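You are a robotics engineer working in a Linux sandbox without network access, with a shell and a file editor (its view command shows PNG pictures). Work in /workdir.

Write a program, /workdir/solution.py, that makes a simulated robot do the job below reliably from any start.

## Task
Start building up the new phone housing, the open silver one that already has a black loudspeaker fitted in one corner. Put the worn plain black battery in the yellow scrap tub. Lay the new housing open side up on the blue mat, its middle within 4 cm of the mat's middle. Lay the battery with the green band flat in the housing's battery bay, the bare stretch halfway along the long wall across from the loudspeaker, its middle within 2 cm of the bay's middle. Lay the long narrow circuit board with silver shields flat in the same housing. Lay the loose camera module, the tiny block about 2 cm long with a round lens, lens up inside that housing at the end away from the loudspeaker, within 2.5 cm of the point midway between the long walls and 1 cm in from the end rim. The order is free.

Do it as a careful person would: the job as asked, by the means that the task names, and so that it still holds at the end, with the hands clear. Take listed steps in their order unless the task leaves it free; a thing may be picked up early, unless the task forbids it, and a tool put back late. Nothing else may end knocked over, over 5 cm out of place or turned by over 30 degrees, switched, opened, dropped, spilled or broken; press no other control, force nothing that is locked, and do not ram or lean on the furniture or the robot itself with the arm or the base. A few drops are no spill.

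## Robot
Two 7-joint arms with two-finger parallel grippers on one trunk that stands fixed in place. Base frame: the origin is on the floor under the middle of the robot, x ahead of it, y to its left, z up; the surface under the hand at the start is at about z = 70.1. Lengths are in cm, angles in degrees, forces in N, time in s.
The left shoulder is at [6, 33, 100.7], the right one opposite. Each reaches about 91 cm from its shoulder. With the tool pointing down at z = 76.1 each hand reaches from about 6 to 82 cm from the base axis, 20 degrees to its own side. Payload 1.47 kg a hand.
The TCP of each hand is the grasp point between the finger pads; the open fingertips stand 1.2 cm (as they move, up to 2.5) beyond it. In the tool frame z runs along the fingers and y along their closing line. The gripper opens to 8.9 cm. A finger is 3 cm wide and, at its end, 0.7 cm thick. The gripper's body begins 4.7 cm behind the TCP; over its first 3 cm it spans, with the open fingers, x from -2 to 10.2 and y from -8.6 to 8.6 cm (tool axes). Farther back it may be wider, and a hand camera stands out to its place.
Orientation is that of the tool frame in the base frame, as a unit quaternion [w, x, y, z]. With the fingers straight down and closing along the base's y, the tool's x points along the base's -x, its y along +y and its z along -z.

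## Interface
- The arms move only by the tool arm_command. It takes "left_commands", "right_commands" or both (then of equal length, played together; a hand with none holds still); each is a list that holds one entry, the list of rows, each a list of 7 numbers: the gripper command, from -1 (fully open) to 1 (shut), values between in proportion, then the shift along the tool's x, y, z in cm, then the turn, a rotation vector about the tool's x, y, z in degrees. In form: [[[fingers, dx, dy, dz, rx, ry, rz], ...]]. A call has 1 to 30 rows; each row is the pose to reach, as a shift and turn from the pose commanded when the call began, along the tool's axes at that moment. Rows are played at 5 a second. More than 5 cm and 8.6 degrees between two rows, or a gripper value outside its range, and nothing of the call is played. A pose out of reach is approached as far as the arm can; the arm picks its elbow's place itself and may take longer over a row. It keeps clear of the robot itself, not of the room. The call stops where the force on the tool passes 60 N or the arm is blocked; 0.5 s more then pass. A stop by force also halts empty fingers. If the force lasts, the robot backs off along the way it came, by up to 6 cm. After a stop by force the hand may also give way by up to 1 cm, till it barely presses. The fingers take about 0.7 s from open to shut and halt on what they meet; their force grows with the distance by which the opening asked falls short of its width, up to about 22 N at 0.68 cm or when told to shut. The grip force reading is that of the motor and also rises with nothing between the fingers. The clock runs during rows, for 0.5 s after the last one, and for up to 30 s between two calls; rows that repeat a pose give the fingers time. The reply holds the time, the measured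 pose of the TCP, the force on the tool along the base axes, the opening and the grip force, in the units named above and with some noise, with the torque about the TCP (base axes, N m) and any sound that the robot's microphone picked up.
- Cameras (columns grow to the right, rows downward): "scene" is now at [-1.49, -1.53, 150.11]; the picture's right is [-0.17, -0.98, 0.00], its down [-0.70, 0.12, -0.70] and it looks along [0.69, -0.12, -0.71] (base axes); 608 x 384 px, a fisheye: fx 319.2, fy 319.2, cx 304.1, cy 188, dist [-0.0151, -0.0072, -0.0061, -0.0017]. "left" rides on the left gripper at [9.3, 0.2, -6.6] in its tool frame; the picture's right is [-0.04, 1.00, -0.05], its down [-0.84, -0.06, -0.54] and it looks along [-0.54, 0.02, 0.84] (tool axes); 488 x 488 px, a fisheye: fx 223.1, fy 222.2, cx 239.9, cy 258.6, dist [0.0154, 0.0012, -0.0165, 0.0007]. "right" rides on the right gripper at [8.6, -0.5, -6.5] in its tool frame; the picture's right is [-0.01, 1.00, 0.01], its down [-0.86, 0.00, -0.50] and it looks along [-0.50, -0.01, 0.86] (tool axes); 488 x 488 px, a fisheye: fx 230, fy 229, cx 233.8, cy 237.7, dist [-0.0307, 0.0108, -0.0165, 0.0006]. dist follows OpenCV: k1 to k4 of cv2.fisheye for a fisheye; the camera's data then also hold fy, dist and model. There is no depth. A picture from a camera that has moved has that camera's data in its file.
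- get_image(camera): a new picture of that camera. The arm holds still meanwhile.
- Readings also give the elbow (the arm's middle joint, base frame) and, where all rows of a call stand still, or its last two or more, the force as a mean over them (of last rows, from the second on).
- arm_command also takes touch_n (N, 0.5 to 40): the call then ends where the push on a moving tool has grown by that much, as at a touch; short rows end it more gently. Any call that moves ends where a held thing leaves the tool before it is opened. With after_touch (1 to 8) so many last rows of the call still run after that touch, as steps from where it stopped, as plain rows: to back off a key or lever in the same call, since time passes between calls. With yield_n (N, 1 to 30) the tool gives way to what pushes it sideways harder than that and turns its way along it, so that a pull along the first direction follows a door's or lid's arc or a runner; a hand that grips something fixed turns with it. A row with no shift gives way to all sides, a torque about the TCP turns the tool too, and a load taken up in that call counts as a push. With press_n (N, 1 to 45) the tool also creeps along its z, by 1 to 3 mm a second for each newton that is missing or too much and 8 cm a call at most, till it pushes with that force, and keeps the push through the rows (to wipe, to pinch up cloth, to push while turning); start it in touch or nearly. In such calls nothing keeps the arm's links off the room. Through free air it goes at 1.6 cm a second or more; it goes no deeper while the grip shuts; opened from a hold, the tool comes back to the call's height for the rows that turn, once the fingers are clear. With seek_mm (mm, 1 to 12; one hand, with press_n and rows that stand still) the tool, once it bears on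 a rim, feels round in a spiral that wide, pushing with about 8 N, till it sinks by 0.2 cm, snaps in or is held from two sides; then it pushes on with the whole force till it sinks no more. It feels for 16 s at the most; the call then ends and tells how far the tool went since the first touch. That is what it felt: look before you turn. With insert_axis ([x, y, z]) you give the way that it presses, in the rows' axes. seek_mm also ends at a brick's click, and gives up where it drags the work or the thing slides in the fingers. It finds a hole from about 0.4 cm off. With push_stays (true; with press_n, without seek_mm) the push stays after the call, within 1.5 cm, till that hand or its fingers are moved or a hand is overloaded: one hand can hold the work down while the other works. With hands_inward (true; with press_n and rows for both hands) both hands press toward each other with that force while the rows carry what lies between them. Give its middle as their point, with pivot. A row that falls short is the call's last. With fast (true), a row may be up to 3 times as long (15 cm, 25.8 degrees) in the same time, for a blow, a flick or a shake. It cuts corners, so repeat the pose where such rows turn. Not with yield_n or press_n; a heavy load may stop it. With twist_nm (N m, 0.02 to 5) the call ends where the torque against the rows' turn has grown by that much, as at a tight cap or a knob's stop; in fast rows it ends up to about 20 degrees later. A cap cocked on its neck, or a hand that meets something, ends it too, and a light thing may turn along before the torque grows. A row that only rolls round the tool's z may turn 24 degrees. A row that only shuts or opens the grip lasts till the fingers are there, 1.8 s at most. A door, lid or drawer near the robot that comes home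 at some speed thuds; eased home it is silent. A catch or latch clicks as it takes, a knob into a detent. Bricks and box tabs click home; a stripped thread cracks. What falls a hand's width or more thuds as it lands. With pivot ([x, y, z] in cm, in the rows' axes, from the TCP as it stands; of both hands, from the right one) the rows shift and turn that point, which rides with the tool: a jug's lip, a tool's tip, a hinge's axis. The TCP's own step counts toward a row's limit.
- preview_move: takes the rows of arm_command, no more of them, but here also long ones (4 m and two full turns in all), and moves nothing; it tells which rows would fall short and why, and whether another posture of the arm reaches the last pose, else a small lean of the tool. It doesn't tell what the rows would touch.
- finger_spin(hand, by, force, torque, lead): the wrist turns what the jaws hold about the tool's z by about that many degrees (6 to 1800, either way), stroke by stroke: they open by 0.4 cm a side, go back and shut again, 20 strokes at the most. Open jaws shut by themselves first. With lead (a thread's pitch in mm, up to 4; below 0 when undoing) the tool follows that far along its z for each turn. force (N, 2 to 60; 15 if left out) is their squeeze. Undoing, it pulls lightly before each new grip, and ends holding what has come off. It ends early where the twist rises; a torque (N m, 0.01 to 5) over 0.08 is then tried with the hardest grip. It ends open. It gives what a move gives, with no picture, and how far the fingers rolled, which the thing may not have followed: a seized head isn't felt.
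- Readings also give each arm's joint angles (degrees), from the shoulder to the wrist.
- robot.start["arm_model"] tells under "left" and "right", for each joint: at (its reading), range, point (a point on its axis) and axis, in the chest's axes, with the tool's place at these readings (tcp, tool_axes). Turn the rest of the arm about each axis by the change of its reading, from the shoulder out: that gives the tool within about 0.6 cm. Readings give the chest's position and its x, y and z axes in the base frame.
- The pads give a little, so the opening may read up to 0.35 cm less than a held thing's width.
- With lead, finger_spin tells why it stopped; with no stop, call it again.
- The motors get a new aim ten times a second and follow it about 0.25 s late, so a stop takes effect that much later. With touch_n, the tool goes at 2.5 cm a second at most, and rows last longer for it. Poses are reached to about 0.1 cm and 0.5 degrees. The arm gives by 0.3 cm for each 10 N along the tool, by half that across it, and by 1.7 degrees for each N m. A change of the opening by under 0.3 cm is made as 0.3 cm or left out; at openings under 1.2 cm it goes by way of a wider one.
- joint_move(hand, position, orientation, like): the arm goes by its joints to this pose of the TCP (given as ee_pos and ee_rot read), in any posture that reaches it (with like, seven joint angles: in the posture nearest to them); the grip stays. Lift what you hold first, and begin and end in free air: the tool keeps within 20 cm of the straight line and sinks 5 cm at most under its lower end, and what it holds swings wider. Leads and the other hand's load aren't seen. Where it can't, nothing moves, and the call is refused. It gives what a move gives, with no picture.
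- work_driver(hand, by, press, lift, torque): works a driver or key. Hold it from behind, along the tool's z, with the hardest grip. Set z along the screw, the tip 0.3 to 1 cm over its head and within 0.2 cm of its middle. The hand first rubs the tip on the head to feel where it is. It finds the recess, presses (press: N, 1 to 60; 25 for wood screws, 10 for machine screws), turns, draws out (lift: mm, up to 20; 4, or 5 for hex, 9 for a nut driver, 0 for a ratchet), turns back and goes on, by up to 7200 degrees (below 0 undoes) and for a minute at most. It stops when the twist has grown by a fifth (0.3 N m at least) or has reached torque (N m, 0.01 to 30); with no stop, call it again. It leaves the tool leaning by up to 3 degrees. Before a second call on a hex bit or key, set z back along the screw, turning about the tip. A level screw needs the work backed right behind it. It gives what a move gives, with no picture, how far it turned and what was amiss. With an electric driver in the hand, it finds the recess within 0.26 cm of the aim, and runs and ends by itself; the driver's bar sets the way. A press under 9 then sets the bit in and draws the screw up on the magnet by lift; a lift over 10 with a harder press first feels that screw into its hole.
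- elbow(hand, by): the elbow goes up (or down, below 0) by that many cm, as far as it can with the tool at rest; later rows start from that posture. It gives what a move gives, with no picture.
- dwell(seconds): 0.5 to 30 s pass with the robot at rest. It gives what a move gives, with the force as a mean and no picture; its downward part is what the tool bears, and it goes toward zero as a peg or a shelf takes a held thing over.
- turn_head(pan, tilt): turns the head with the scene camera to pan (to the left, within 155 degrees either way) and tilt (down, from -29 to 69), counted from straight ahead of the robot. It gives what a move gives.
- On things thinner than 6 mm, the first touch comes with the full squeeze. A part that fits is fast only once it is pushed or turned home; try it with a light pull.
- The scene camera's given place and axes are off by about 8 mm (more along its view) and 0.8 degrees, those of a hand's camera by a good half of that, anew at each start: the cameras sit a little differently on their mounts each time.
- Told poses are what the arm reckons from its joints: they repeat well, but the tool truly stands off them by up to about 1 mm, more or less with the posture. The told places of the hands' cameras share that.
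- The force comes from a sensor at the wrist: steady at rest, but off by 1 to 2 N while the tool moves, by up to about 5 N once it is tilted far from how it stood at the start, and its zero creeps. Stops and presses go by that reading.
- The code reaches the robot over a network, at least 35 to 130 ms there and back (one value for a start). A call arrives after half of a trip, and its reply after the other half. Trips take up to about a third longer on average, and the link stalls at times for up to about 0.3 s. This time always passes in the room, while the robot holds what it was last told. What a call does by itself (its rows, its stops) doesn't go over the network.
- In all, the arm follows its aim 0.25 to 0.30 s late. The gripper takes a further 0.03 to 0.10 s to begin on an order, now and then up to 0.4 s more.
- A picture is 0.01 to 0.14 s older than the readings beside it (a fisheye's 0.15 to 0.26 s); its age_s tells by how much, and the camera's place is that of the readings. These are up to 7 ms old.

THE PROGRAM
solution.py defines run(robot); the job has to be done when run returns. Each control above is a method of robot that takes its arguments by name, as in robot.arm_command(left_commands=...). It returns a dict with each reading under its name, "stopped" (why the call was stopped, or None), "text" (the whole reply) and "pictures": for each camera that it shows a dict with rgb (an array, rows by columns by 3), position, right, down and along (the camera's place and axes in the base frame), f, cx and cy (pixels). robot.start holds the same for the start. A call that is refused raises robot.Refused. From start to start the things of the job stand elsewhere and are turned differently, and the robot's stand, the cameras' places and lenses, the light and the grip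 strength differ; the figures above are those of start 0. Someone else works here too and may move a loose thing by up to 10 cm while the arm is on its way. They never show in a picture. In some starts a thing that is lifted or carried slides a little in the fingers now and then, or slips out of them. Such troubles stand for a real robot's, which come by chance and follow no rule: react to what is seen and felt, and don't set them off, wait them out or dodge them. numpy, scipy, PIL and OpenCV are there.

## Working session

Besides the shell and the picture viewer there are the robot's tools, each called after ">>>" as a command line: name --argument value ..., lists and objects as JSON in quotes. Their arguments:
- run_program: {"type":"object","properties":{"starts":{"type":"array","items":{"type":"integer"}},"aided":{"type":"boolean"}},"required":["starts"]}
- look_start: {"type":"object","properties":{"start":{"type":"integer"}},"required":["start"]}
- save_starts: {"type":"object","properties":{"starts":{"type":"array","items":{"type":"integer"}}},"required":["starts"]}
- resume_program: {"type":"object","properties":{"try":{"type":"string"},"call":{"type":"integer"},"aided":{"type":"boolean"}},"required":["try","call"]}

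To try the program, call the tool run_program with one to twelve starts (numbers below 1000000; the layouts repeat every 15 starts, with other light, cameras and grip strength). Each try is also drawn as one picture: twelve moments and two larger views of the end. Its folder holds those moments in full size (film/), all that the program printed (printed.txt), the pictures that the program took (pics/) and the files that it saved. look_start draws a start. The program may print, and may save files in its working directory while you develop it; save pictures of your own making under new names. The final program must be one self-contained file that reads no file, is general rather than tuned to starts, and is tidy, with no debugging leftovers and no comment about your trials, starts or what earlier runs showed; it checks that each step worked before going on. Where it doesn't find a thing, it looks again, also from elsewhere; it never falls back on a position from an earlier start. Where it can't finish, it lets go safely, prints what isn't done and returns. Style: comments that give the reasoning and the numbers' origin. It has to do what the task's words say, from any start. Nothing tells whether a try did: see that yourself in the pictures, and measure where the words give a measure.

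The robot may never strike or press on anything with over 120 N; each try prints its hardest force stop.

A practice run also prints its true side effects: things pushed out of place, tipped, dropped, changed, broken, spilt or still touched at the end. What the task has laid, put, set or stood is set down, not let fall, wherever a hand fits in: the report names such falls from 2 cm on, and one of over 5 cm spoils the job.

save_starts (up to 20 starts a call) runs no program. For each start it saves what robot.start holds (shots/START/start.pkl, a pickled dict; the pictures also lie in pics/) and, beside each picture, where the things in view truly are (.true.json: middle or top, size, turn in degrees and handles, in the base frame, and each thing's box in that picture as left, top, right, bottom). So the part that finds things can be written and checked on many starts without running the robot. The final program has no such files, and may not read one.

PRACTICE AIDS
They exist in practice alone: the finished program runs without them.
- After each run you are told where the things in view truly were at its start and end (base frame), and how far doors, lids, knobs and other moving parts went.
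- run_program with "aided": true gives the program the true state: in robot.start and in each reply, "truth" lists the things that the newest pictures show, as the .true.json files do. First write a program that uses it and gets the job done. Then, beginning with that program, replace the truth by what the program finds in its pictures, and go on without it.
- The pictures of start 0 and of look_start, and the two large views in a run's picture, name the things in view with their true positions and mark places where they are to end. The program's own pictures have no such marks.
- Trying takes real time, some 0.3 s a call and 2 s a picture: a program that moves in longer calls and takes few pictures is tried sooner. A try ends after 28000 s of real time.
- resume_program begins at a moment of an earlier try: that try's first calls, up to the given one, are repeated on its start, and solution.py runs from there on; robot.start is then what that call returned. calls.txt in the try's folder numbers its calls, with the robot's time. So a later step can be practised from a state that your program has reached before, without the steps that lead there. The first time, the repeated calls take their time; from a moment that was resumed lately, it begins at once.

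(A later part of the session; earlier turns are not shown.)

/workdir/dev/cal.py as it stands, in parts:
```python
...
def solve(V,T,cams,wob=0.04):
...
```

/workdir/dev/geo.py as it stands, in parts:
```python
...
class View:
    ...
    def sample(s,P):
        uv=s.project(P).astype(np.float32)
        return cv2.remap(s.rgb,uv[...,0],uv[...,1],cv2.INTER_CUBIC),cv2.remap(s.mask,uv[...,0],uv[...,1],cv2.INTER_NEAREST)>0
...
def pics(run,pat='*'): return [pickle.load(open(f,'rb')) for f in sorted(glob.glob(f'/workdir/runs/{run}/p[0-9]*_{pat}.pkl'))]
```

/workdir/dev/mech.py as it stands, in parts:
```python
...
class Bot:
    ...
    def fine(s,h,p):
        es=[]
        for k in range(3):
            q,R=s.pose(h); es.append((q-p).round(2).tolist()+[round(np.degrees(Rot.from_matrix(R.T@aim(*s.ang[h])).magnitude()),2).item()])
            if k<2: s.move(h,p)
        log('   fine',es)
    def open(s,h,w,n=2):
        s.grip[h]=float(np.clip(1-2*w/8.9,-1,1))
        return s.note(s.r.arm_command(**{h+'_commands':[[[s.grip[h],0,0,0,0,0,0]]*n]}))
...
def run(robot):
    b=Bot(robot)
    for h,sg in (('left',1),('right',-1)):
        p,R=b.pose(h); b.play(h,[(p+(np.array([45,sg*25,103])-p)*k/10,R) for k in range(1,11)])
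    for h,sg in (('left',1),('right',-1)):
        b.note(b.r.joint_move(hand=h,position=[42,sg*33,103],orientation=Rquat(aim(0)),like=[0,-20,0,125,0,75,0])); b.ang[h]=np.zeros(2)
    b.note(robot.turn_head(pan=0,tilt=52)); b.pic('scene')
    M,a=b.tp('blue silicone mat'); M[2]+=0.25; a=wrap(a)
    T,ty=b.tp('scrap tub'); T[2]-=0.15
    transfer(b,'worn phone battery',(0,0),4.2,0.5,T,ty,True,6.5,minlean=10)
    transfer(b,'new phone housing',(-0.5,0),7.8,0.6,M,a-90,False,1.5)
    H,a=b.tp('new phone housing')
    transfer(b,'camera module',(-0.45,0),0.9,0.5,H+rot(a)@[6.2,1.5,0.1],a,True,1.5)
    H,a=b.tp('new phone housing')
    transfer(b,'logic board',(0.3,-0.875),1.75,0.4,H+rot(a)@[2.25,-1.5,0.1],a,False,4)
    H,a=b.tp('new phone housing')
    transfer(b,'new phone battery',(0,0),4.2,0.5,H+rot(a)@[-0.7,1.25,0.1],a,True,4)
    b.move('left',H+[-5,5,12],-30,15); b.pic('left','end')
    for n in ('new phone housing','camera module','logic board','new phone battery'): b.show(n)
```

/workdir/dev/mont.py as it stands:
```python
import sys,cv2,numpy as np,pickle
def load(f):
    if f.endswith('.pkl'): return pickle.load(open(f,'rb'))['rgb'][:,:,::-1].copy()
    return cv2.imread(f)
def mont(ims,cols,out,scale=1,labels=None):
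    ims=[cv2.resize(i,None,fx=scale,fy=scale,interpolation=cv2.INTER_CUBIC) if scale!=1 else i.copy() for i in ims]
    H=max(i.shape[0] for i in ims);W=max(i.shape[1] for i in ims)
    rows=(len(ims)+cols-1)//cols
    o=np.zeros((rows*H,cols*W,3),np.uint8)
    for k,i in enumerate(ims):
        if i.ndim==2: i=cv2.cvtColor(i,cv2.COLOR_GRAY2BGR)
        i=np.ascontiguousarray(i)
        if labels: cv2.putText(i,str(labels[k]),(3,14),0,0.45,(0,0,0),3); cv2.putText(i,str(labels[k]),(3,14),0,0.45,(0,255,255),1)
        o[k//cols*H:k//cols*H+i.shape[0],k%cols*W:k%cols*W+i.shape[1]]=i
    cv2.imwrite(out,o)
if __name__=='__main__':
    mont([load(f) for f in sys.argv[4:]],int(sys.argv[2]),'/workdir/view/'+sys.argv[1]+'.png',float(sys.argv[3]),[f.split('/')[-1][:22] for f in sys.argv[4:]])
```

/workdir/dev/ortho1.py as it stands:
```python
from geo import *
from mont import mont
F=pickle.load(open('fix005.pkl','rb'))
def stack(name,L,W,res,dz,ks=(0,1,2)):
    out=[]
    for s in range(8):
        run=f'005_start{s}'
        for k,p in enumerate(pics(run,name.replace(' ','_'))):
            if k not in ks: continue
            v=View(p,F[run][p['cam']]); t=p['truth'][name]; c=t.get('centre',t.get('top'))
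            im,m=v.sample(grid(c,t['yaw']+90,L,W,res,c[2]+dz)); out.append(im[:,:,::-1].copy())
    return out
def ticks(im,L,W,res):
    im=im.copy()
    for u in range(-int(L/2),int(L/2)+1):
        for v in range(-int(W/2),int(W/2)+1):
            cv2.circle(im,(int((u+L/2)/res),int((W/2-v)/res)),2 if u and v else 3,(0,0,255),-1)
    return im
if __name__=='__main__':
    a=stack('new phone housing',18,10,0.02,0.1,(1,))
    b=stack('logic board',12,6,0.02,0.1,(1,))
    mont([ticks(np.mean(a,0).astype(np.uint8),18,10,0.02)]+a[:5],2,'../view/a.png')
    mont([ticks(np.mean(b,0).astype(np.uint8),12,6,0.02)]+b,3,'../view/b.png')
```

View /workdir/view/a.png

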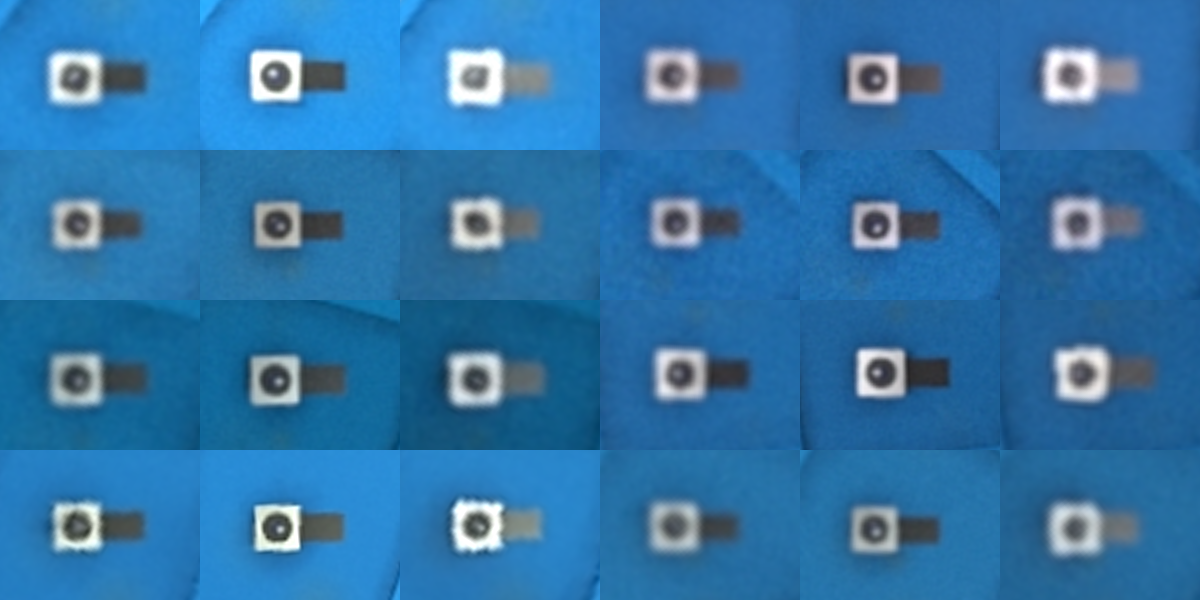

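View /workdir/view/b.png

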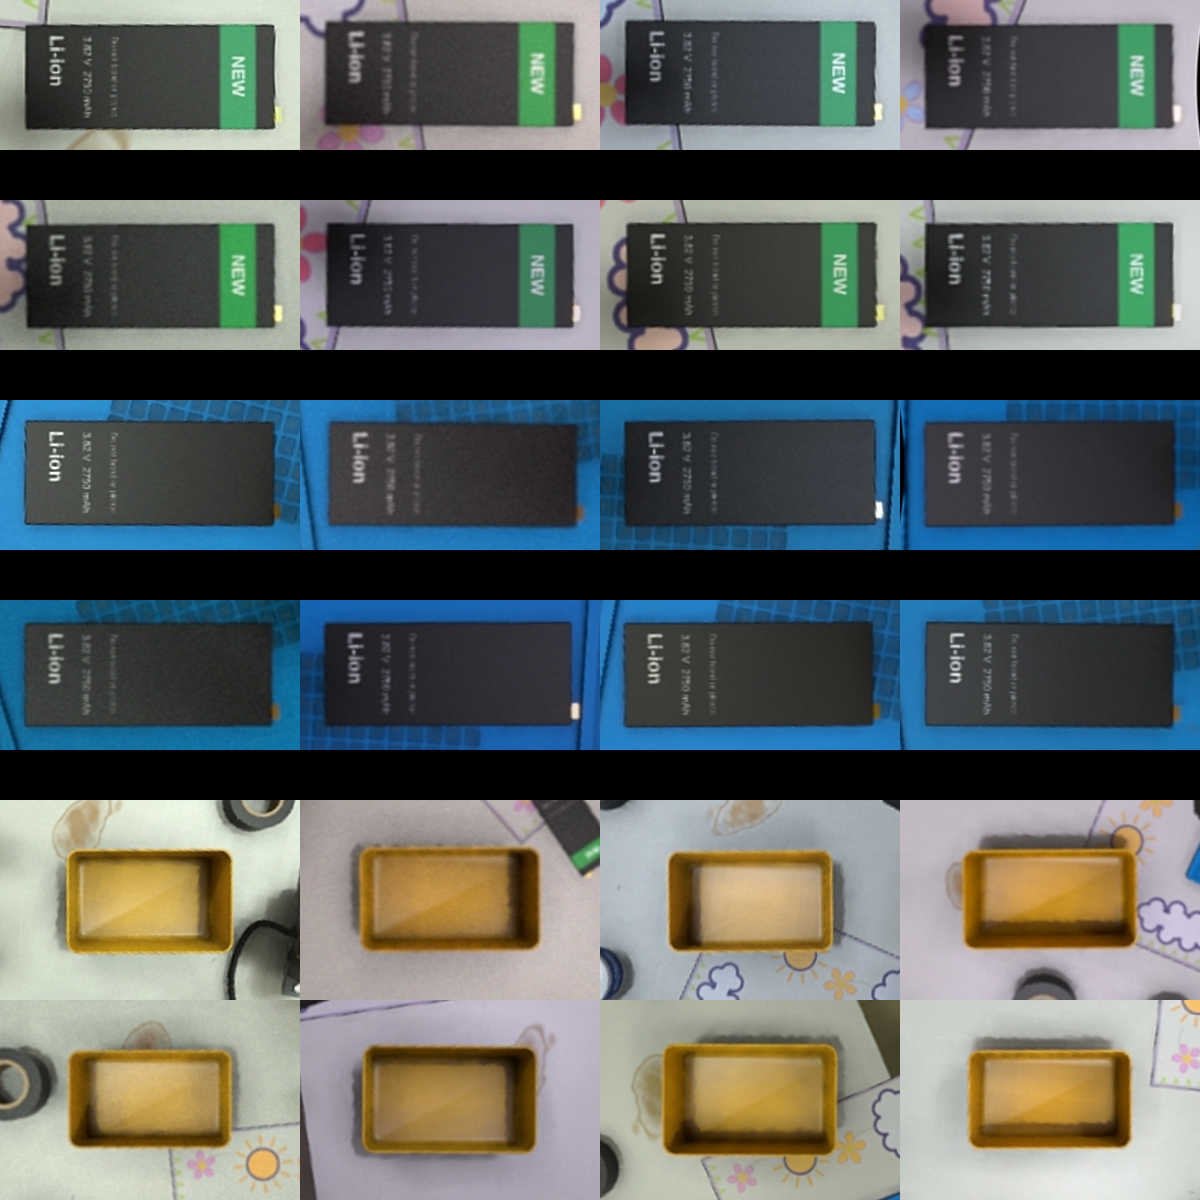

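```bash
cd /workdir/dev && grep -v fine ../runs/007_start8/log.txt | tail -34 | cut -c1-150; ls ../runs/007_start8 | grep pkl | tr '\n' ' '; python3 - <<'E'
from geo import *
from mont import mont
from ortho1 import ticks
F=pickle.load(open('fix005.pkl','rb'))['005_start0']
ps=pics('007_start0','held'); out=[]
for p in ps[:3]:
    v=View(p,F[p['cam']]); c,R=p['tool']
    y,z=np.meshgrid(np.arange(-8,8,.025),np.arange(-5,5,.025))
    P=c+np.stack([np.full_like(y,1.5),y,z],-1)@R.T
    out.append(ticks(v.sample(P)[0][:,:,::-1].copy(),16,10,.025)); print(p['opening'])
out+=[p['rgb'][:,:,::-1].copy() for p in ps[:3]]
out+=[p['rgb'][:,:,::-1].copy() for p in pics('007_start8','over')[-3:]]
mont(out,3,'../view/a.png')
E
```

```text
worn phone battery (np.float64(17.218268854155134), 'right', 180, 180, 10, array([0, 0, 0]))
   touch [ 0.07 -0.01 -0.01] [0.0, -0.6, 1.3] [0.03, 0.0, 0.0] 5.2
   raised [-0.1   0.    0.08] [-0.2, 0.1, 0.2]
   shut 4.21 27.9 [0.2, 0.0, 0.4] [-0.1   0.01  0.15]
   lifted 4.21 [-0.3, 0.1, -0.1]
   truth [44.2, 1.9, 77.7] 90.0 tilt 0 [77.5, 77.9] in housing [  4.41 -28.82   3.75] 174.0
   ! ['the right forearm leant on something, up to 15 N']
   ! ['the right forearm leant on something, up to 7 N']
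   ! ['the right forearm leant on something, up to 4 N']
   truth [63.8, -28.8, 77.6] 136.0 tilt 3 [77.2, 78.1] in housing [ 20.7  -61.4    3.65] -140.0
   set [-0.02 -0.01  0.26] [-0.2, 0.2, 0.5] [-0.05, -0.08, -0.01] 4.21
   truth [63.8, -28.8, 71.6] 136.0 tilt 0 [71.4, 71.7] in housing [ 20.7  -61.4   -2.35] -140.0
   opened 4.65 [-0.4, 0.3, 0.0]
   truth [63.8, -28.7, 71.5] 136.0 tilt 0 [71.4, 71.7] in housing [ 20.71 -61.3   -2.45] -140.0
new phone housing (np.float64(5.241170002279789), 'left', 0, 0, 0, array([-0.5,  0. ,  0. ]))
   touch [ 0.03 -0.02  0.04] [-0.5, 0.6, 1.0] [-0.08, -0.06, 0.01] 8.88
   raised [-0.03  0.    0.43] [-0.1, 0.3, 0.1]
   shut 7.8 27.4 [-0.1, 0.3, 0.3] [-0.01  0.    0.46]
   lifted 7.8 [-0.1, 0.3, 0.2]
   truth [36.7, 30.1, 75.3] -84.0 tilt 0 [74.9, 75.6] in housing [0.   0.   0.35] 0.0
   ! ['stopped in row 7 (left hand): the held thing left the tool; the commanded pose is now the measured one']
p000_scene_.pkl p001_right_hover.pkl p002_right_held.pkl p003_right_over.pkl p004_right_set.pkl p005_right_after.pkl p006_left_hover.pkl p007_left_held.pkl 4.22
7.79
0.92
```

View /workdir/view/a.png

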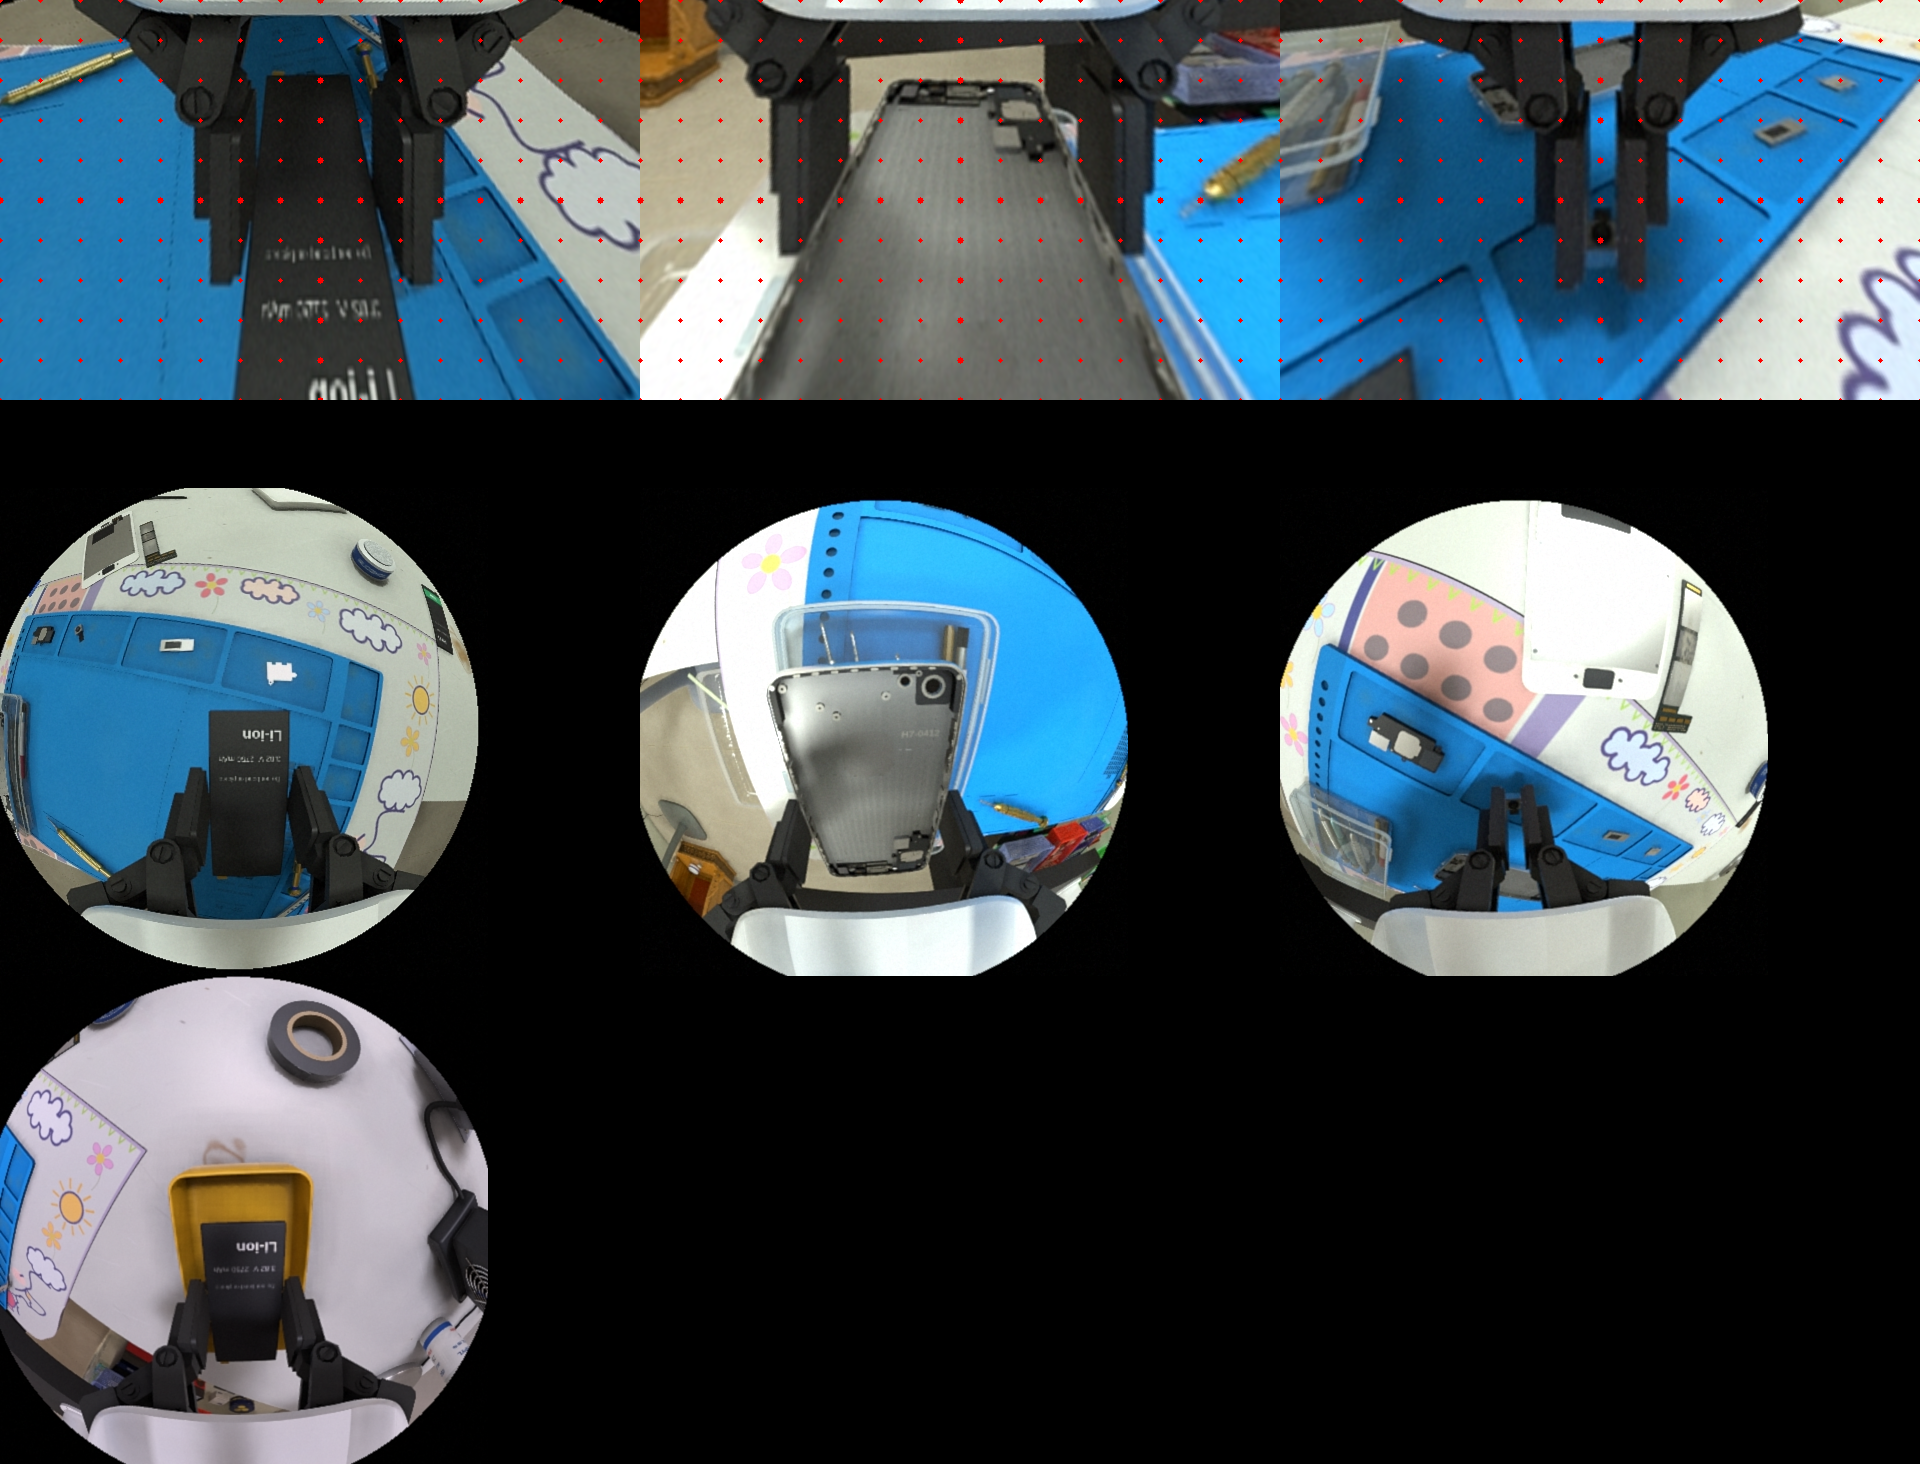

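```bash
cd /workdir
mkdir -p src && cat > src/10_vision.py <<'E'
"""Starts the build of a phone: scraps the worn battery, lays the new housing on the mat and
lays the camera module, the circuit board and the new battery into it.

The parts have only 2 to 4 mm of play in the housing, so the program first calibrates the hand
cameras on the bench itself and feels the mat's height. Each part is then found by fitting a
small drawing of it to the pictures, and is moved in a loop of "look, move it, look again"
until it is seen where it belongs.

Lengths are in cm and angles in degrees. A pose is a 4 x 4 matrix in the base frame. A part's
own frame has its origin in the middle of its underside, u along it and v across it.
"""
from dataclasses import dataclass
from itertools import product

import cv2
import numpy as np
from scipy.optimize import least_squares
from scipy.spatial.transform import Rotation

UP = np.array([0.0, 0.0, 1.0])


# ---------------------------------------------------------------------------------- geometry

def wrap(angle):
    return (angle + 180) % 360 - 180


def bearing(vector):
    return np.degrees(np.arctan2(vector[1], vector[0]))


def turn(vector):
    return Rotation.from_rotvec(vector, degrees=True).as_matrix()


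def frame(position, rotation):
    pose = np.eye(4)
    pose[:3, :3], pose[:3, 3] = rotation, position
    return pose


def level(x, y, z=0.0, yaw=0.0):
    return frame([x, y, z], turn(yaw * UP))


def place_of(pose):
    return pose[:3, 3].copy()


def yaw_of(pose):
    return bearing(pose[:, 0])


def tilt_of(pose):
    return np.degrees(np.arccos(np.clip(pose[2, 2], -1, 1)))


def apply(pose, points):
    return np.asarray(points) @ pose[:3, :3].T + pose[:3, 3]


def within(outer, pose):
    """The pose as seen from the frame `outer`."""
    return np.linalg.inv(outer) @ pose


def apart(a, b):
    return np.hypot(*(a[:2, 3] - b[:2, 3]))


class Sheet:
    """A grid on a plane of a frame. Pictures sampled on it are true-to-scale top views."""

    def __init__(self, length, width, cell, height=0.0):
        self.cell, self.height = cell, height
        self.u, self.v = (cell * np.arange(-round(size / 2 / cell), round(size / 2 / cell) + 1)
                          for size in (length, width))
        u, v = np.meshgrid(self.u, self.v)
        self.points = np.dstack([u, v, np.full_like(u, height)])


# ------------------------------------------------------------------------------------- parts

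@dataclass(frozen=True)
class Patch:
    """A box (or disc) in a part's drawing. Only which side of an edge is darker matters."""
    u0: float
    u1: float
    v0: float
    v1: float
    foot: float
    top: float
    shade: float
    disc: bool = False


@dataclass(frozen=True)
class Grip:
    """Where the fingers' middle goes, their turn against the part, and the width they meet."""
    u: float
    v: float
    yaw: float
    width: float


@dataclass(frozen=True)
class Part:
    name: str
    length: float
    width: float
    height: float
    cell: float  # grid step for searching: about half the finest detail that tells it apart
    drawing: tuple
    grips: tuple


# All sizes below are measured on rectified close-ups of the parts.
BLACK, GREY, PALE = 50, 105, 150

HOUSING = Part("the new housing", 15.8, 7.8, 0.7, 0.16, (
    Patch(5.9, 7.45, -3.4, -2.0, 0.06, 0.08, BLACK),         # camera seat
    Patch(6.25, 7.25, -3.2, -2.2, 0.08, 0.1, PALE, True),    # its ring
    Patch(-7.7, -6.25, -0.75, 3.15, 0.06, 0.25, BLACK),      # charging board
    Patch(-7.6, -6.4, -0.65, 0.85, 0.3, 0.4, GREY),
    Patch(-7.65, -6.6, 2.35, 3.1, 0.3, 0.4, GREY),
    Patch(-3.1, -2.6, -2.9, -2.35, 0.3, 0.4, BLACK),         # loudspeaker
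    Patch(-4.4, -3.05, -3.55, -2.25, 0.06, 0.4, BLACK),
    Patch(-7.6, -4.35, -3.55, -1.44, 0.06, 0.4, BLACK),
    Patch(-6.2, -4.68, -3.38, -1.7, 0.45, 0.45, PALE),
    Patch(-7.4, 7.4, 3.6, 3.68, 0.5, 0.6, BLACK),            # dark lining of the walls
    Patch(-7.4, 7.4, -3.68, -3.6, 0.5, 0.6, BLACK),
    Patch(-7.85, -7.7, -3.4, 3.4, 0.1, 0.5, BLACK),
    Patch(-7.7, -6.3, 3.35, 3.65, 0.1, 0.45, BLACK),
    Patch(5.7, 7.5, 3.4, 3.65, 0.1, 0.45, BLACK),
    Patch(5.7, 7.5, -3.65, -3.4, 0.1, 0.45, BLACK),
    Patch(7.4, 7.75, -3.5, 3.5, 0.1, 0.45, BLACK),
), tuple(Grip(u, 0, 0, 7.8) for u in (-0.5, 2, -3)))

BOARD = Part("the circuit board", 10.0, 3.5, 0.25, 0.11, (
    Patch(-5.0, 5.0, -1.75, 0.03, 0.0, 0.1, BLACK),          # long strip
    Patch(3.6, 5.0, -1.75, 1.75, 0.0, 0.1, BLACK),           # head, which makes it an L
    Patch(-4.85, -4.55, -1.5, -0.2, 0.2, 0.2, GREY),         # gold connectors
    Patch(3.27, 3.55, -1.5, -0.25, 0.2, 0.2, GREY),
    Patch(3.87, 4.18, -1.55, 1.55, 0.2, 0.2, GREY),
    Patch(-4.45, -2.0, -1.65, -0.07, 0.25, 0.25, PALE),      # shields
    Patch(-1.72, -0.1, -1.65, -0.07, 0.25, 0.25, GREY),
    Patch(0.2, 3.05, -1.65, -0.07, 0.25, 0.25, PALE),
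), tuple(Grip(u, -0.87, 0, 1.75) for u in (0.3, -3.5, 1.7)) + (
    Grip(5.1, 0, 0, 3.5), Grip(4.3, 1.9, 90, 1.4)))

MODULE = Part("the camera module", 1.85, 0.95, 0.55, 0.07, (
    Patch(0.0, 0.88, -0.28, 0.28, 0.0, 0.15, BLACK),         # flat cable
    Patch(-0.92, 0.0, -0.46, 0.46, 0.0, 0.42, PALE),         # block
    Patch(-0.76, -0.16, -0.3, 0.3, 0.42, 0.53, BLACK, True),  # lens
), (Grip(-0.46, 0, 0, 0.92), Grip(-1.3, 0, 0, 0.92), Grip(0.4, 0, 0, 0.92)))

CELL_BODY = (Patch(-5.0, 5.0, -2.1, 2.1, 0.0, 0.35, BLACK),)
CELL_GRIPS = tuple(Grip(u, 0, 0, 4.2) for u in (0, -2, 2, -4, 4))
NEW_BATTERY = Part("the new battery", 10.0, 4.2, 0.35, 0.2, CELL_BODY, CELL_GRIPS)
WORN_BATTERY = Part("the worn battery", 10.0, 4.2, 0.35, 0.2, CELL_BODY, CELL_GRIPS)


# ------------------------------------------------------------------------------------ vision

def fingertip(opening):
    """How far the fingertips stand beyond the TCP: they swing on 5.5 cm links, from 1.2 cm
    when wide open to 2.5 cm when nearly shut (measured by touching the mat)."""
    return np.sqrt(5.47 ** 2 - ((opening - 1.75) / 2) ** 2) - 2.95


class View:
    """A fisheye picture and where it was taken from."""
    RIM = 1.35  # rad; the distortion polynomial isn't to be trusted beyond the picture's edge

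    def __init__(self, camera, picture):
        self.camera = camera
        self.rgb = np.ascontiguousarray(picture["rgb"], np.float32)
        # In the brightest channel the blue mat is as light as the white bench.
        self.grey = self.rgb.max(axis=2)
        self.focal = np.array([picture["f"], picture["fy"]])
        self.centre = np.array([picture["cx"], picture["cy"]])
        self.distortion = np.r_[np.asarray(picture["dist"])[::-1], 1.0]
        axes = np.column_stack([picture["right"], picture["down"], picture["along"]])
        self.told = frame(picture["position"], Rotation.from_matrix(axes).as_matrix())
        self.pose = self.told
        self.clear = np.ones(self.grey.shape, np.float32)

    def mount(self, error):
        """Applies the camera's mounting error: a shift and a turn in its own axes."""
        self.pose = self.told @ frame(error[:3], turn(error[3:]))

    def hide_gripper(self, tool, opening):
        """Masks the black corners, the gripper's body and the fingers (3 cm wide)."""
        pixels = np.dstack(np.meshgrid(*map(np.arange, self.grey.shape[::-1])))
        camera = within(tool, self.pose)
        eye, rays = place_of(camera), self.rays(pixels) @ camera[:3, :3].T
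        back = np.maximum(-rays[..., 0], 1e-6)
        enters, leaves = (eye[0] - 1.7) / back, (eye[0] + 1.7) / back
        passes_tips = (fingertip(opening) + 0.2 - eye[2]) / np.maximum(rays[..., 2], 1e-6)
        aside = np.abs(eye[1] + rays[..., 1] * np.minimum(leaves, passes_tips))
        fingers = (enters < passes_tips) & (aside > opening / 2 - 0.1)
        body = back > 2.5 * rays[..., 2]
        corners = np.linalg.norm(pixels - self.centre, axis=2) > 0.475 * len(pixels)
        self.clear = (~(fingers | body | corners)).astype(np.float32)

    def pixels(self, points):
        q = (points - self.pose[:3, 3]) @ self.pose[:3, :3]
        radius = np.maximum(np.hypot(q[..., 0], q[..., 1]), 1e-9)
        angle = np.arctan2(radius, q[..., 2])
        bent = angle * np.polyval(self.distortion, np.minimum(angle, self.RIM) ** 2)
        return q[..., :2] * (bent / radius)[..., None] * self.focal + self.centre

    def rays(self, pixels):
        """Unit rays in the camera's own axes."""
        m = (pixels - self.centre) / self.focal
        angle = bent = np.maximum(np.linalg.norm(m, axis=-1, keepdims=True), 1e-9)
        for _ in range(6):
            angle = bent / np.polyval(self.distortion, np.minimum(angle, self.RIM) ** 2)
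        return np.concatenate([m * np.sin(angle) / bent, np.cos(angle)], axis=-1)

    def sample(self, points, colour=False):
        """The picture at a grid of points, and which of these are in plain view."""
        at = self.pixels(points).astype(np.float32)
        return (cv2.remap(self.rgb if colour else self.grey, at, None, cv2.INTER_LINEAR),
                cv2.remap(self.clear, at, None, cv2.INTER_NEAREST))

    def steepness(self, points):
        """Cosine of the angle between the line of sight and the vertical."""
        sight = self.pose[:3, 3] - points
        return (sight[..., 2] / np.linalg.norm(sight, axis=-1)).astype(np.float32)


def square(radius):
    return np.ones((2 * int(radius) + 1,) * 2, np.uint8)


def edges(grey, blur):
    """Edge directions, dark to light. Any step well over 15 grey levels (the grain is a few)
    counts the same, so glare and shadow on the shiny parts matter little."""
    smooth = cv2.GaussianBlur(grey, (0, 0), blur)
    step = np.dstack(np.gradient(smooth)[::-1]) * np.float32(blur * np.sqrt(2 * np.pi))
    return step / np.sqrt(power(step) + 15 ** 2)[..., None]


def power(field):
    return field[..., 0] ** 2 + field[..., 1] ** 2


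def seen_edges(view, points, blur):
    grey, clear = view.sample(points)
    return edges(grey, blur), cv2.erode(clear, square(2 * blur))


def drawn_edges(part, sheet, eye, blur):
    """The edges of a part's drawing as seen from `eye` (in the part's frame), and the band
    round them in which a picture is compared with it."""
    grey = np.full(sheet.points.shape[:2], PALE, np.float32)
    for patch in part.drawing:
        for z in np.unique(np.linspace(patch.foot, patch.top, 3)):
            scale = (eye[2] - z) / (eye[2] - sheet.height)
            du = np.abs(eye[0] + (sheet.u - eye[0]) * scale - (patch.u0 + patch.u1) / 2)
            dv = np.abs(eye[1] + (sheet.v - eye[1]) * scale - (patch.v0 + patch.v1) / 2)[:, None]
            half_u, half_v = (patch.u1 - patch.u0) / 2, (patch.v1 - patch.v0) / 2
            depth = half_u - np.hypot(du, dv) if patch.disc else np.minimum(half_u - du, half_v - dv)
            grey += (patch.shade - grey) * np.clip(depth / sheet.cell + 0.5, 0, 1)
    field = edges(grey, blur)
    return field, cv2.dilate((power(field) > 0.2).astype(np.float32), square(blur))


def search(part, views, centre, length, width, count=4):
    """The likeliest level poses of a part in an area about `centre`, as (score, pose)."""
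    blur = 1.3
    sheet = Sheet(length + part.length, width + part.length, part.cell, part.height / 2)
    points = apply(centre, sheet.points)
    field, total = 0, 1e-6
    for view in views:
        seen, clear = seen_edges(view, points, blur)
        weight = clear * view.steepness(points) ** 8  # slanted views smear what has height
        field, total = field + seen * weight[..., None], total + weight
    field = field / total[..., None]
    energy = power(field)

    span = np.hypot(part.length, part.width) + 8 * part.cell
    stamp = Sheet(span, span, part.cell, sheet.height)
    drawn, band = drawn_edges(part, stamp, 1e3 * UP, blur)
    middle = (len(stamp.u) // 2,) * 2
    best, best_yaw = np.zeros_like(energy), np.zeros_like(energy)
    # Steps of yaw that leave the part's ends at most one and a half cells off.
    for yaw in np.linspace(0, 360, int(part.length / part.cell), endpoint=False):
        spin = cv2.getRotationMatrix2D(middle, -yaw, 1)
        turned = cv2.warpAffine(drawn, spin, band.shape) @ turn(-yaw * UP)[:2, :2].astype(np.float32)
        shared = sum(cv2.filter2D(field[..., k], -1, turned[..., k]) for k in (0, 1))
        nearby = cv2.filter2D(energy, -1, cv2.warpAffine(band, spin, band.shape))
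        score = 2 * shared / (power(turned).sum() + nearby)
        best_yaw[score > best] = yaw
        best = np.maximum(best, score)

    found = []
    for _ in range(count):
        _, score, _, (column, row) = cv2.minMaxLoc(best)
        found.append((score, centre @ level(sheet.u[column], sheet.v[row], 0, best_yaw[row, column])))
        cv2.circle(best, (column, row), int(0.6 * part.length / part.cell), 0, -1)
    return found


# How freely a fit may shift along and turn about the part's own u, v and up axes.
LYING = (1, 1, 0, 0, 0, 1)
LEVEL = (1, 1, 1, 0, 0, 1)
FREE = (1, 1, 1, 1, 1, 1)


def fit(part, views, pose, freedom):
    """Refines a pose by Gauss-Newton steps on the edge fields, from coarse to fine.
    Gives (score, pose); the score is 1 for a perfect likeness and 0 for none."""
    free = np.flatnonzero(freedom)
    blur = 1.5
    for cell in part.cell * np.array([1.2, 0.6, 0.35]):
        sheet = Sheet(part.length + 12 * cell, part.width + 12 * cell, cell, part.height / 2)
        models = []
        for view in views:
            eye = place_of(within(pose, view.pose))
            drawn, band = drawn_edges(part, sheet, eye, blur)
            inside = band > 0
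            points = sheet.points[inside]
            # Motion of each point for each of the six freedoms, then as it shows on the sheet.
            motion = np.stack([np.broadcast_to(axis, points.shape) for axis in np.eye(3)]
                              + [np.cross(axis, points) for axis in np.eye(3)], axis=1)
            sight = (points - eye)[:, None]
            shift = motion[..., :2] - motion[..., 2:] * sight[..., :2] / sight[..., 2:]
            slope = np.stack(np.gradient(drawn, cell, axis=(1, 0)), axis=-1)[inside]
            models.append((view, inside, drawn[inside], np.einsum("ncd,nkd->nck", slope, shift[:, free])))
        for _ in range(8):
            normal, pull = np.eye(len(free)), np.zeros(len(free))
            shared = energy = shown = 1e-9
            for view, inside, drawn, jacobian in models:
                seen, clear = seen_edges(view, apply(pose, sheet.points), blur)
                use = clear[inside] > 0
                seen, rows = seen[inside][use], jacobian[use].reshape(-1, len(free))
                normal += rows.T @ rows
                pull += rows.T @ (drawn[use] - seen).ravel()
                shared += 2 * np.sum(seen * drawn[use])
                energy += power(seen).sum() + power(drawn[use]).sum()
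                shown = max(shown, use.mean())
            step = np.zeros(6)
            step[free] = 1.3 * np.linalg.solve(normal, pull)  # real edges are softer than drawn
            travel = np.linalg.norm(step[:3]) + np.linalg.norm(step[3:]) * part.length / 2
            step *= min(1, 3 * cell / max(travel, 1e-9))
            pose = pose @ frame(step[:3], turn(np.degrees(step[3:])))
            if travel < 0.1 * cell:
                break
    return shared / energy * min(1, shown / 0.5), pose
E
cat > dev/old.py <<'E'
import sys,pickle,glob,importlib.util,numpy as np,cv2,time
sys.path.insert(0,'/workdir/dev')
from mont import mont
import types
S=types.ModuleType('S'); sys.modules['S']=S
exec(compile(''.join(open(f).read() for f in sorted(glob.glob('/workdir/src/[0-8]*.py'))),'sol','exec'),S.__dict__)
F=pickle.load(open('/workdir/dev/fix005.pkl','rb'))
np.set_printoptions(precision=2,suppress=True,linewidth=200)
NAMES={'new phone housing':S.HOUSING,'logic board':S.BOARD,'camera module':S.MODULE,'new phone battery':S.NEW_BATTERY,'worn phone battery':S.WORN_BATTERY}
def pics(run,pat='*'): return [pickle.load(open(f,'rb')) for f in sorted(glob.glob(f'/workdir/runs/{run}/p[0-9]*_{pat}.pkl'))]
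def view(p,run):
    v=S.View(p['cam'],p); v.mount(F[run][p['cam']])
    if p['cam']!='scene': v.hide_gripper(S.frame(*p['tool']),p.get('opening',8.87))
    return v
def tpose(t):
    c=t['centre']; return S.level(c[0],c[1],c[2]-t['size'][2]/2,t['yaw']+90)
def err(T,P,sym=False):
    d=S.within(T,P); y=S.yaw_of(d)
    return np.r_[d[:3,3],S.wrap(2*y)/2 if sym else y,S.tilt_of(d)]
E
cat > dev/t_search.py <<'E'
from old import *
for name in sys.argv[1:]:
  part=NAMES[name]
  for s in range(8):
    run=f'005_start{s}'; ps=pics(run,'cal'); V=[view(p,run) for p in ps]
    T=tpose(ps[0]['truth'][name]); M=ps[0]['truth']['blue silicone mat']['centre']
    t=time.time(); c=S.search(part,V,S.level(M[0]+14,M[1]-4,T[2,3]),66,84)
    print(name,s,[(round(a,2),round(float(S.apart(T,P)),1)) for a,P in c],err(T,c[0][1]),'%.1fs'%(time.time()-t))
E
cd dev && python3 t_search.py 'new phone housing' 'logic board' 'camera module' 'new phone battery'
```

```text
new phone housing 0 [(0.6, 0.1), (0.45, 56.0), (0.37, 16.5), (0.36, 24.7)] [-0.09 -0.06  0.    0.02  0.  ] 3.3s
new phone housing 1 [(0.5, 0.2), (0.41, 48.0), (0.39, 60.4), (0.38, 18.3)] [ 0.   -0.18  0.   -0.98  0.  ] 3.3s
new phone housing 2 [(0.52, 0.1), (0.43, 52.1), (0.37, 13.6), (0.35, 20.1)] [-0.08 -0.06  0.    1.69  0.  ] 3.4s
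new phone housing 3 [(0.5, 0.1), (0.44, 54.9), (0.39, 54.5), (0.38, 11.7)] [-0.11 -0.09  0.   -0.33  0.  ] 3.3s
new phone housing 4 [(0.5, 0.2), (0.46, 58.4), (0.44, 52.1), (0.43, 53.3)] [ 0.09 -0.22  0.    0.67  0.  ] 3.1s
new phone housing 5 [(0.53, 0.1), (0.44, 54.4), (0.43, 60.0), (0.38, 21.9)] [0.06 0.03 0.   0.35 0.  ] 3.0s
new phone housing 6 [(0.57, 0.0), (0.45, 20.9), (0.41, 55.3), (0.4, 51.9)] [ 0.04 -0.    0.    0.67  0.  ] 3.1s
new phone housing 7 [(0.51, 0.3), (0.41, 12.0), (0.4, 64.2), (0.38, 53.2)] [-0.01 -0.33  0.   -1.98  0.  ] 3.1s
logic board 0 [(0.85, 0.1), (0.51, 37.6), (0.49, 39.5), (0.49, 28.4)] [-0.09 -0.01  0.    1.    0.  ] 4.9s
logic board 1 [(0.78, 0.1), (0.49, 24.5), (0.48, 43.6), (0.46, 24.2)] [-0.05 -0.02  0.   -0.    0.  ] 4.8s
logic board 2 [(0.81, 0.0), (0.5, 7.8), (0.49, 38.3), (0.47, 24.9)] [ 0.03  0.03  0.   -1.    0.  ] 4.9s
logic board 3 [(0.85, 0.0), (0.5, 7.4), (0.48, 20.6), (0.46, 20.3)] [-0.02  0.04  0.   -0.    0.  ] 4.8s
logic board 4 [(0.85, 0.1), (0.5, 43.3), (0.5, 22.9), (0.48, 27.4)] [ 0.03  0.08  0.   -0.    0.  ] 4.9s
logic board 5 [(0.82, 0.0), (0.53, 44.3), (0.48, 6.7), (0.47, 43.6)] [ 0.02 -0.01  0.    0.    0.  ] 4.8s
logic board 6 [(0.86, 0.1), (0.51, 42.0), (0.48, 25.1), (0.47, 10.8)] [ 0.06 -0.    0.    1.    0.  ] 4.8s
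logic board 7 [(0.84, 0.0), (0.49, 27.3), (0.49, 41.2), (0.47, 11.1)] [ 0.04 -0.02  0.   -2.    0.  ] 4.8s
camera module 0 [(0.85, 0.0), (0.83, 13.9), (0.83, 13.9), (0.82, 14.7)] [-0.04 -0.    0.    1.54  0.  ] 3.9s
camera module 1 [(0.83, 13.4), (0.82, 13.4), (0.82, 15.3), (0.82, 0.1)] [ 1.19 13.33  0.   -5.    0.  ] 3.7s
camera module 2 [(0.83, 0.0), (0.82, 13.4), (0.82, 13.6), (0.81, 13.3)] [ 0.03  0.01  0.   -1.15  0.  ] 3.8s
camera module 3 [(0.83, 12.8), (0.82, 12.9), (0.82, 14.1), (0.81, 13.0)] [  8.67   9.43   0.   -40.     0.  ] 3.7s
camera module 4 [(0.81, 0.2), (0.8, 31.1), (0.8, 13.0), (0.8, 12.8)] [ 0.08 -0.15  0.   -8.    0.  ] 3.7s
camera module 5 [(0.81, 13.0), (0.8, 14.3), (0.8, 12.9), (0.8, 13.4)] [   3.35  -12.55    0.   -167.      0.  ] 3.8s
camera module 6 [(0.84, 13.8), (0.83, 13.8), (0.83, 14.3), (0.82, 14.0)] [  3.03  13.51   0.   -22.85   0.  ] 3.7s
camera module 7 [(0.84, 13.7), (0.82, 13.6), (0.82, 14.8), (0.81, 14.4)] [  6.66  11.95   0.   -34.     0.  ] 3.6s
new phone battery 0 [(0.94, 32.8), (0.85, 0.1), (0.78, 10.8), (0.76, 81.1)] [ -21.59   24.67    0.   -176.6     0.  ] 1.2s
new phone battery 1 [(0.95, 26.5), (0.87, 0.2), (0.75, 17.9), (0.71, 27.2)] [-22.66  13.71   0.    -1.2    0.  ] 1.2s
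new phone battery 2 [(0.95, 23.1), (0.88, 0.1), (0.71, 33.3), (0.7, 46.1)] [-21.1   -9.32   0.     9.     0.  ] 1.2s
new phone battery 3 [(0.95, 21.0), (0.88, 0.1), (0.77, 18.1), (0.72, 34.9)] [-19.43   7.96   0.   -22.     0.  ] 1.2s
new phone battery 4 [(0.93, 23.1), (0.86, 0.1), (0.79, 25.2), (0.7, 37.0)] [-23.01  -2.13   0.   171.4    0.  ] 1.2s
new phone battery 5 [(0.95, 23.8), (0.89, 0.0), (0.81, 40.8), (0.7, 33.0)] [-23.74  -1.09   0.   -12.     0.  ] 1.2s
new phone battery 6 [(0.95, 21.1), (0.87, 0.1), (0.85, 28.4), (0.7, 44.5)] [-20.2   -6.18   0.    20.     0.  ] 1.2s
new phone battery 7 [(0.96, 24.2), (0.87, 0.1), (0.77, 36.0), (0.76, 58.2)] [-23.68  -4.85   0.    -4.2    0.  ] 1.2s
```

```bash
cd /workdir/dev && cat > t2.py <<'E'
from old import *
name='camera module'; part=NAMES[name]; out=[];lab=[]
for s in range(8):
    run=f'005_start{s}'; ps=pics(run,'cal'); V=[view(p,run) for p in ps]
    T=tpose(ps[0]['truth'][name]); M=ps[0]['truth']['blue silicone mat']['centre']
    c=S.search(part,V,S.level(M[0]+14,M[1]-4,T[2,3]),66,84,count=11)
    for a,P in [(0,T)]+c:
        W=sorted(V,key=lambda v:np.linalg.norm(v.pose[:3,3]-P[:3,3])+100*(1-v.sample(P[None,None,:3,3])[1][0,0]))[:3]
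        sc,Q=S.fit(part,W,P,S.LYING)
        out.append(W[0].sample(S.apply(Q,S.Sheet(3.6,3,.025,.3).points),True)[0][::-1,:,::-1].astype(np.uint8)); lab.append('%.2f %.2f'%(a,sc))
mont(out,12,'../view/a.png',labels=lab)
E
python3 t2.py
```

```text
(no output)
```

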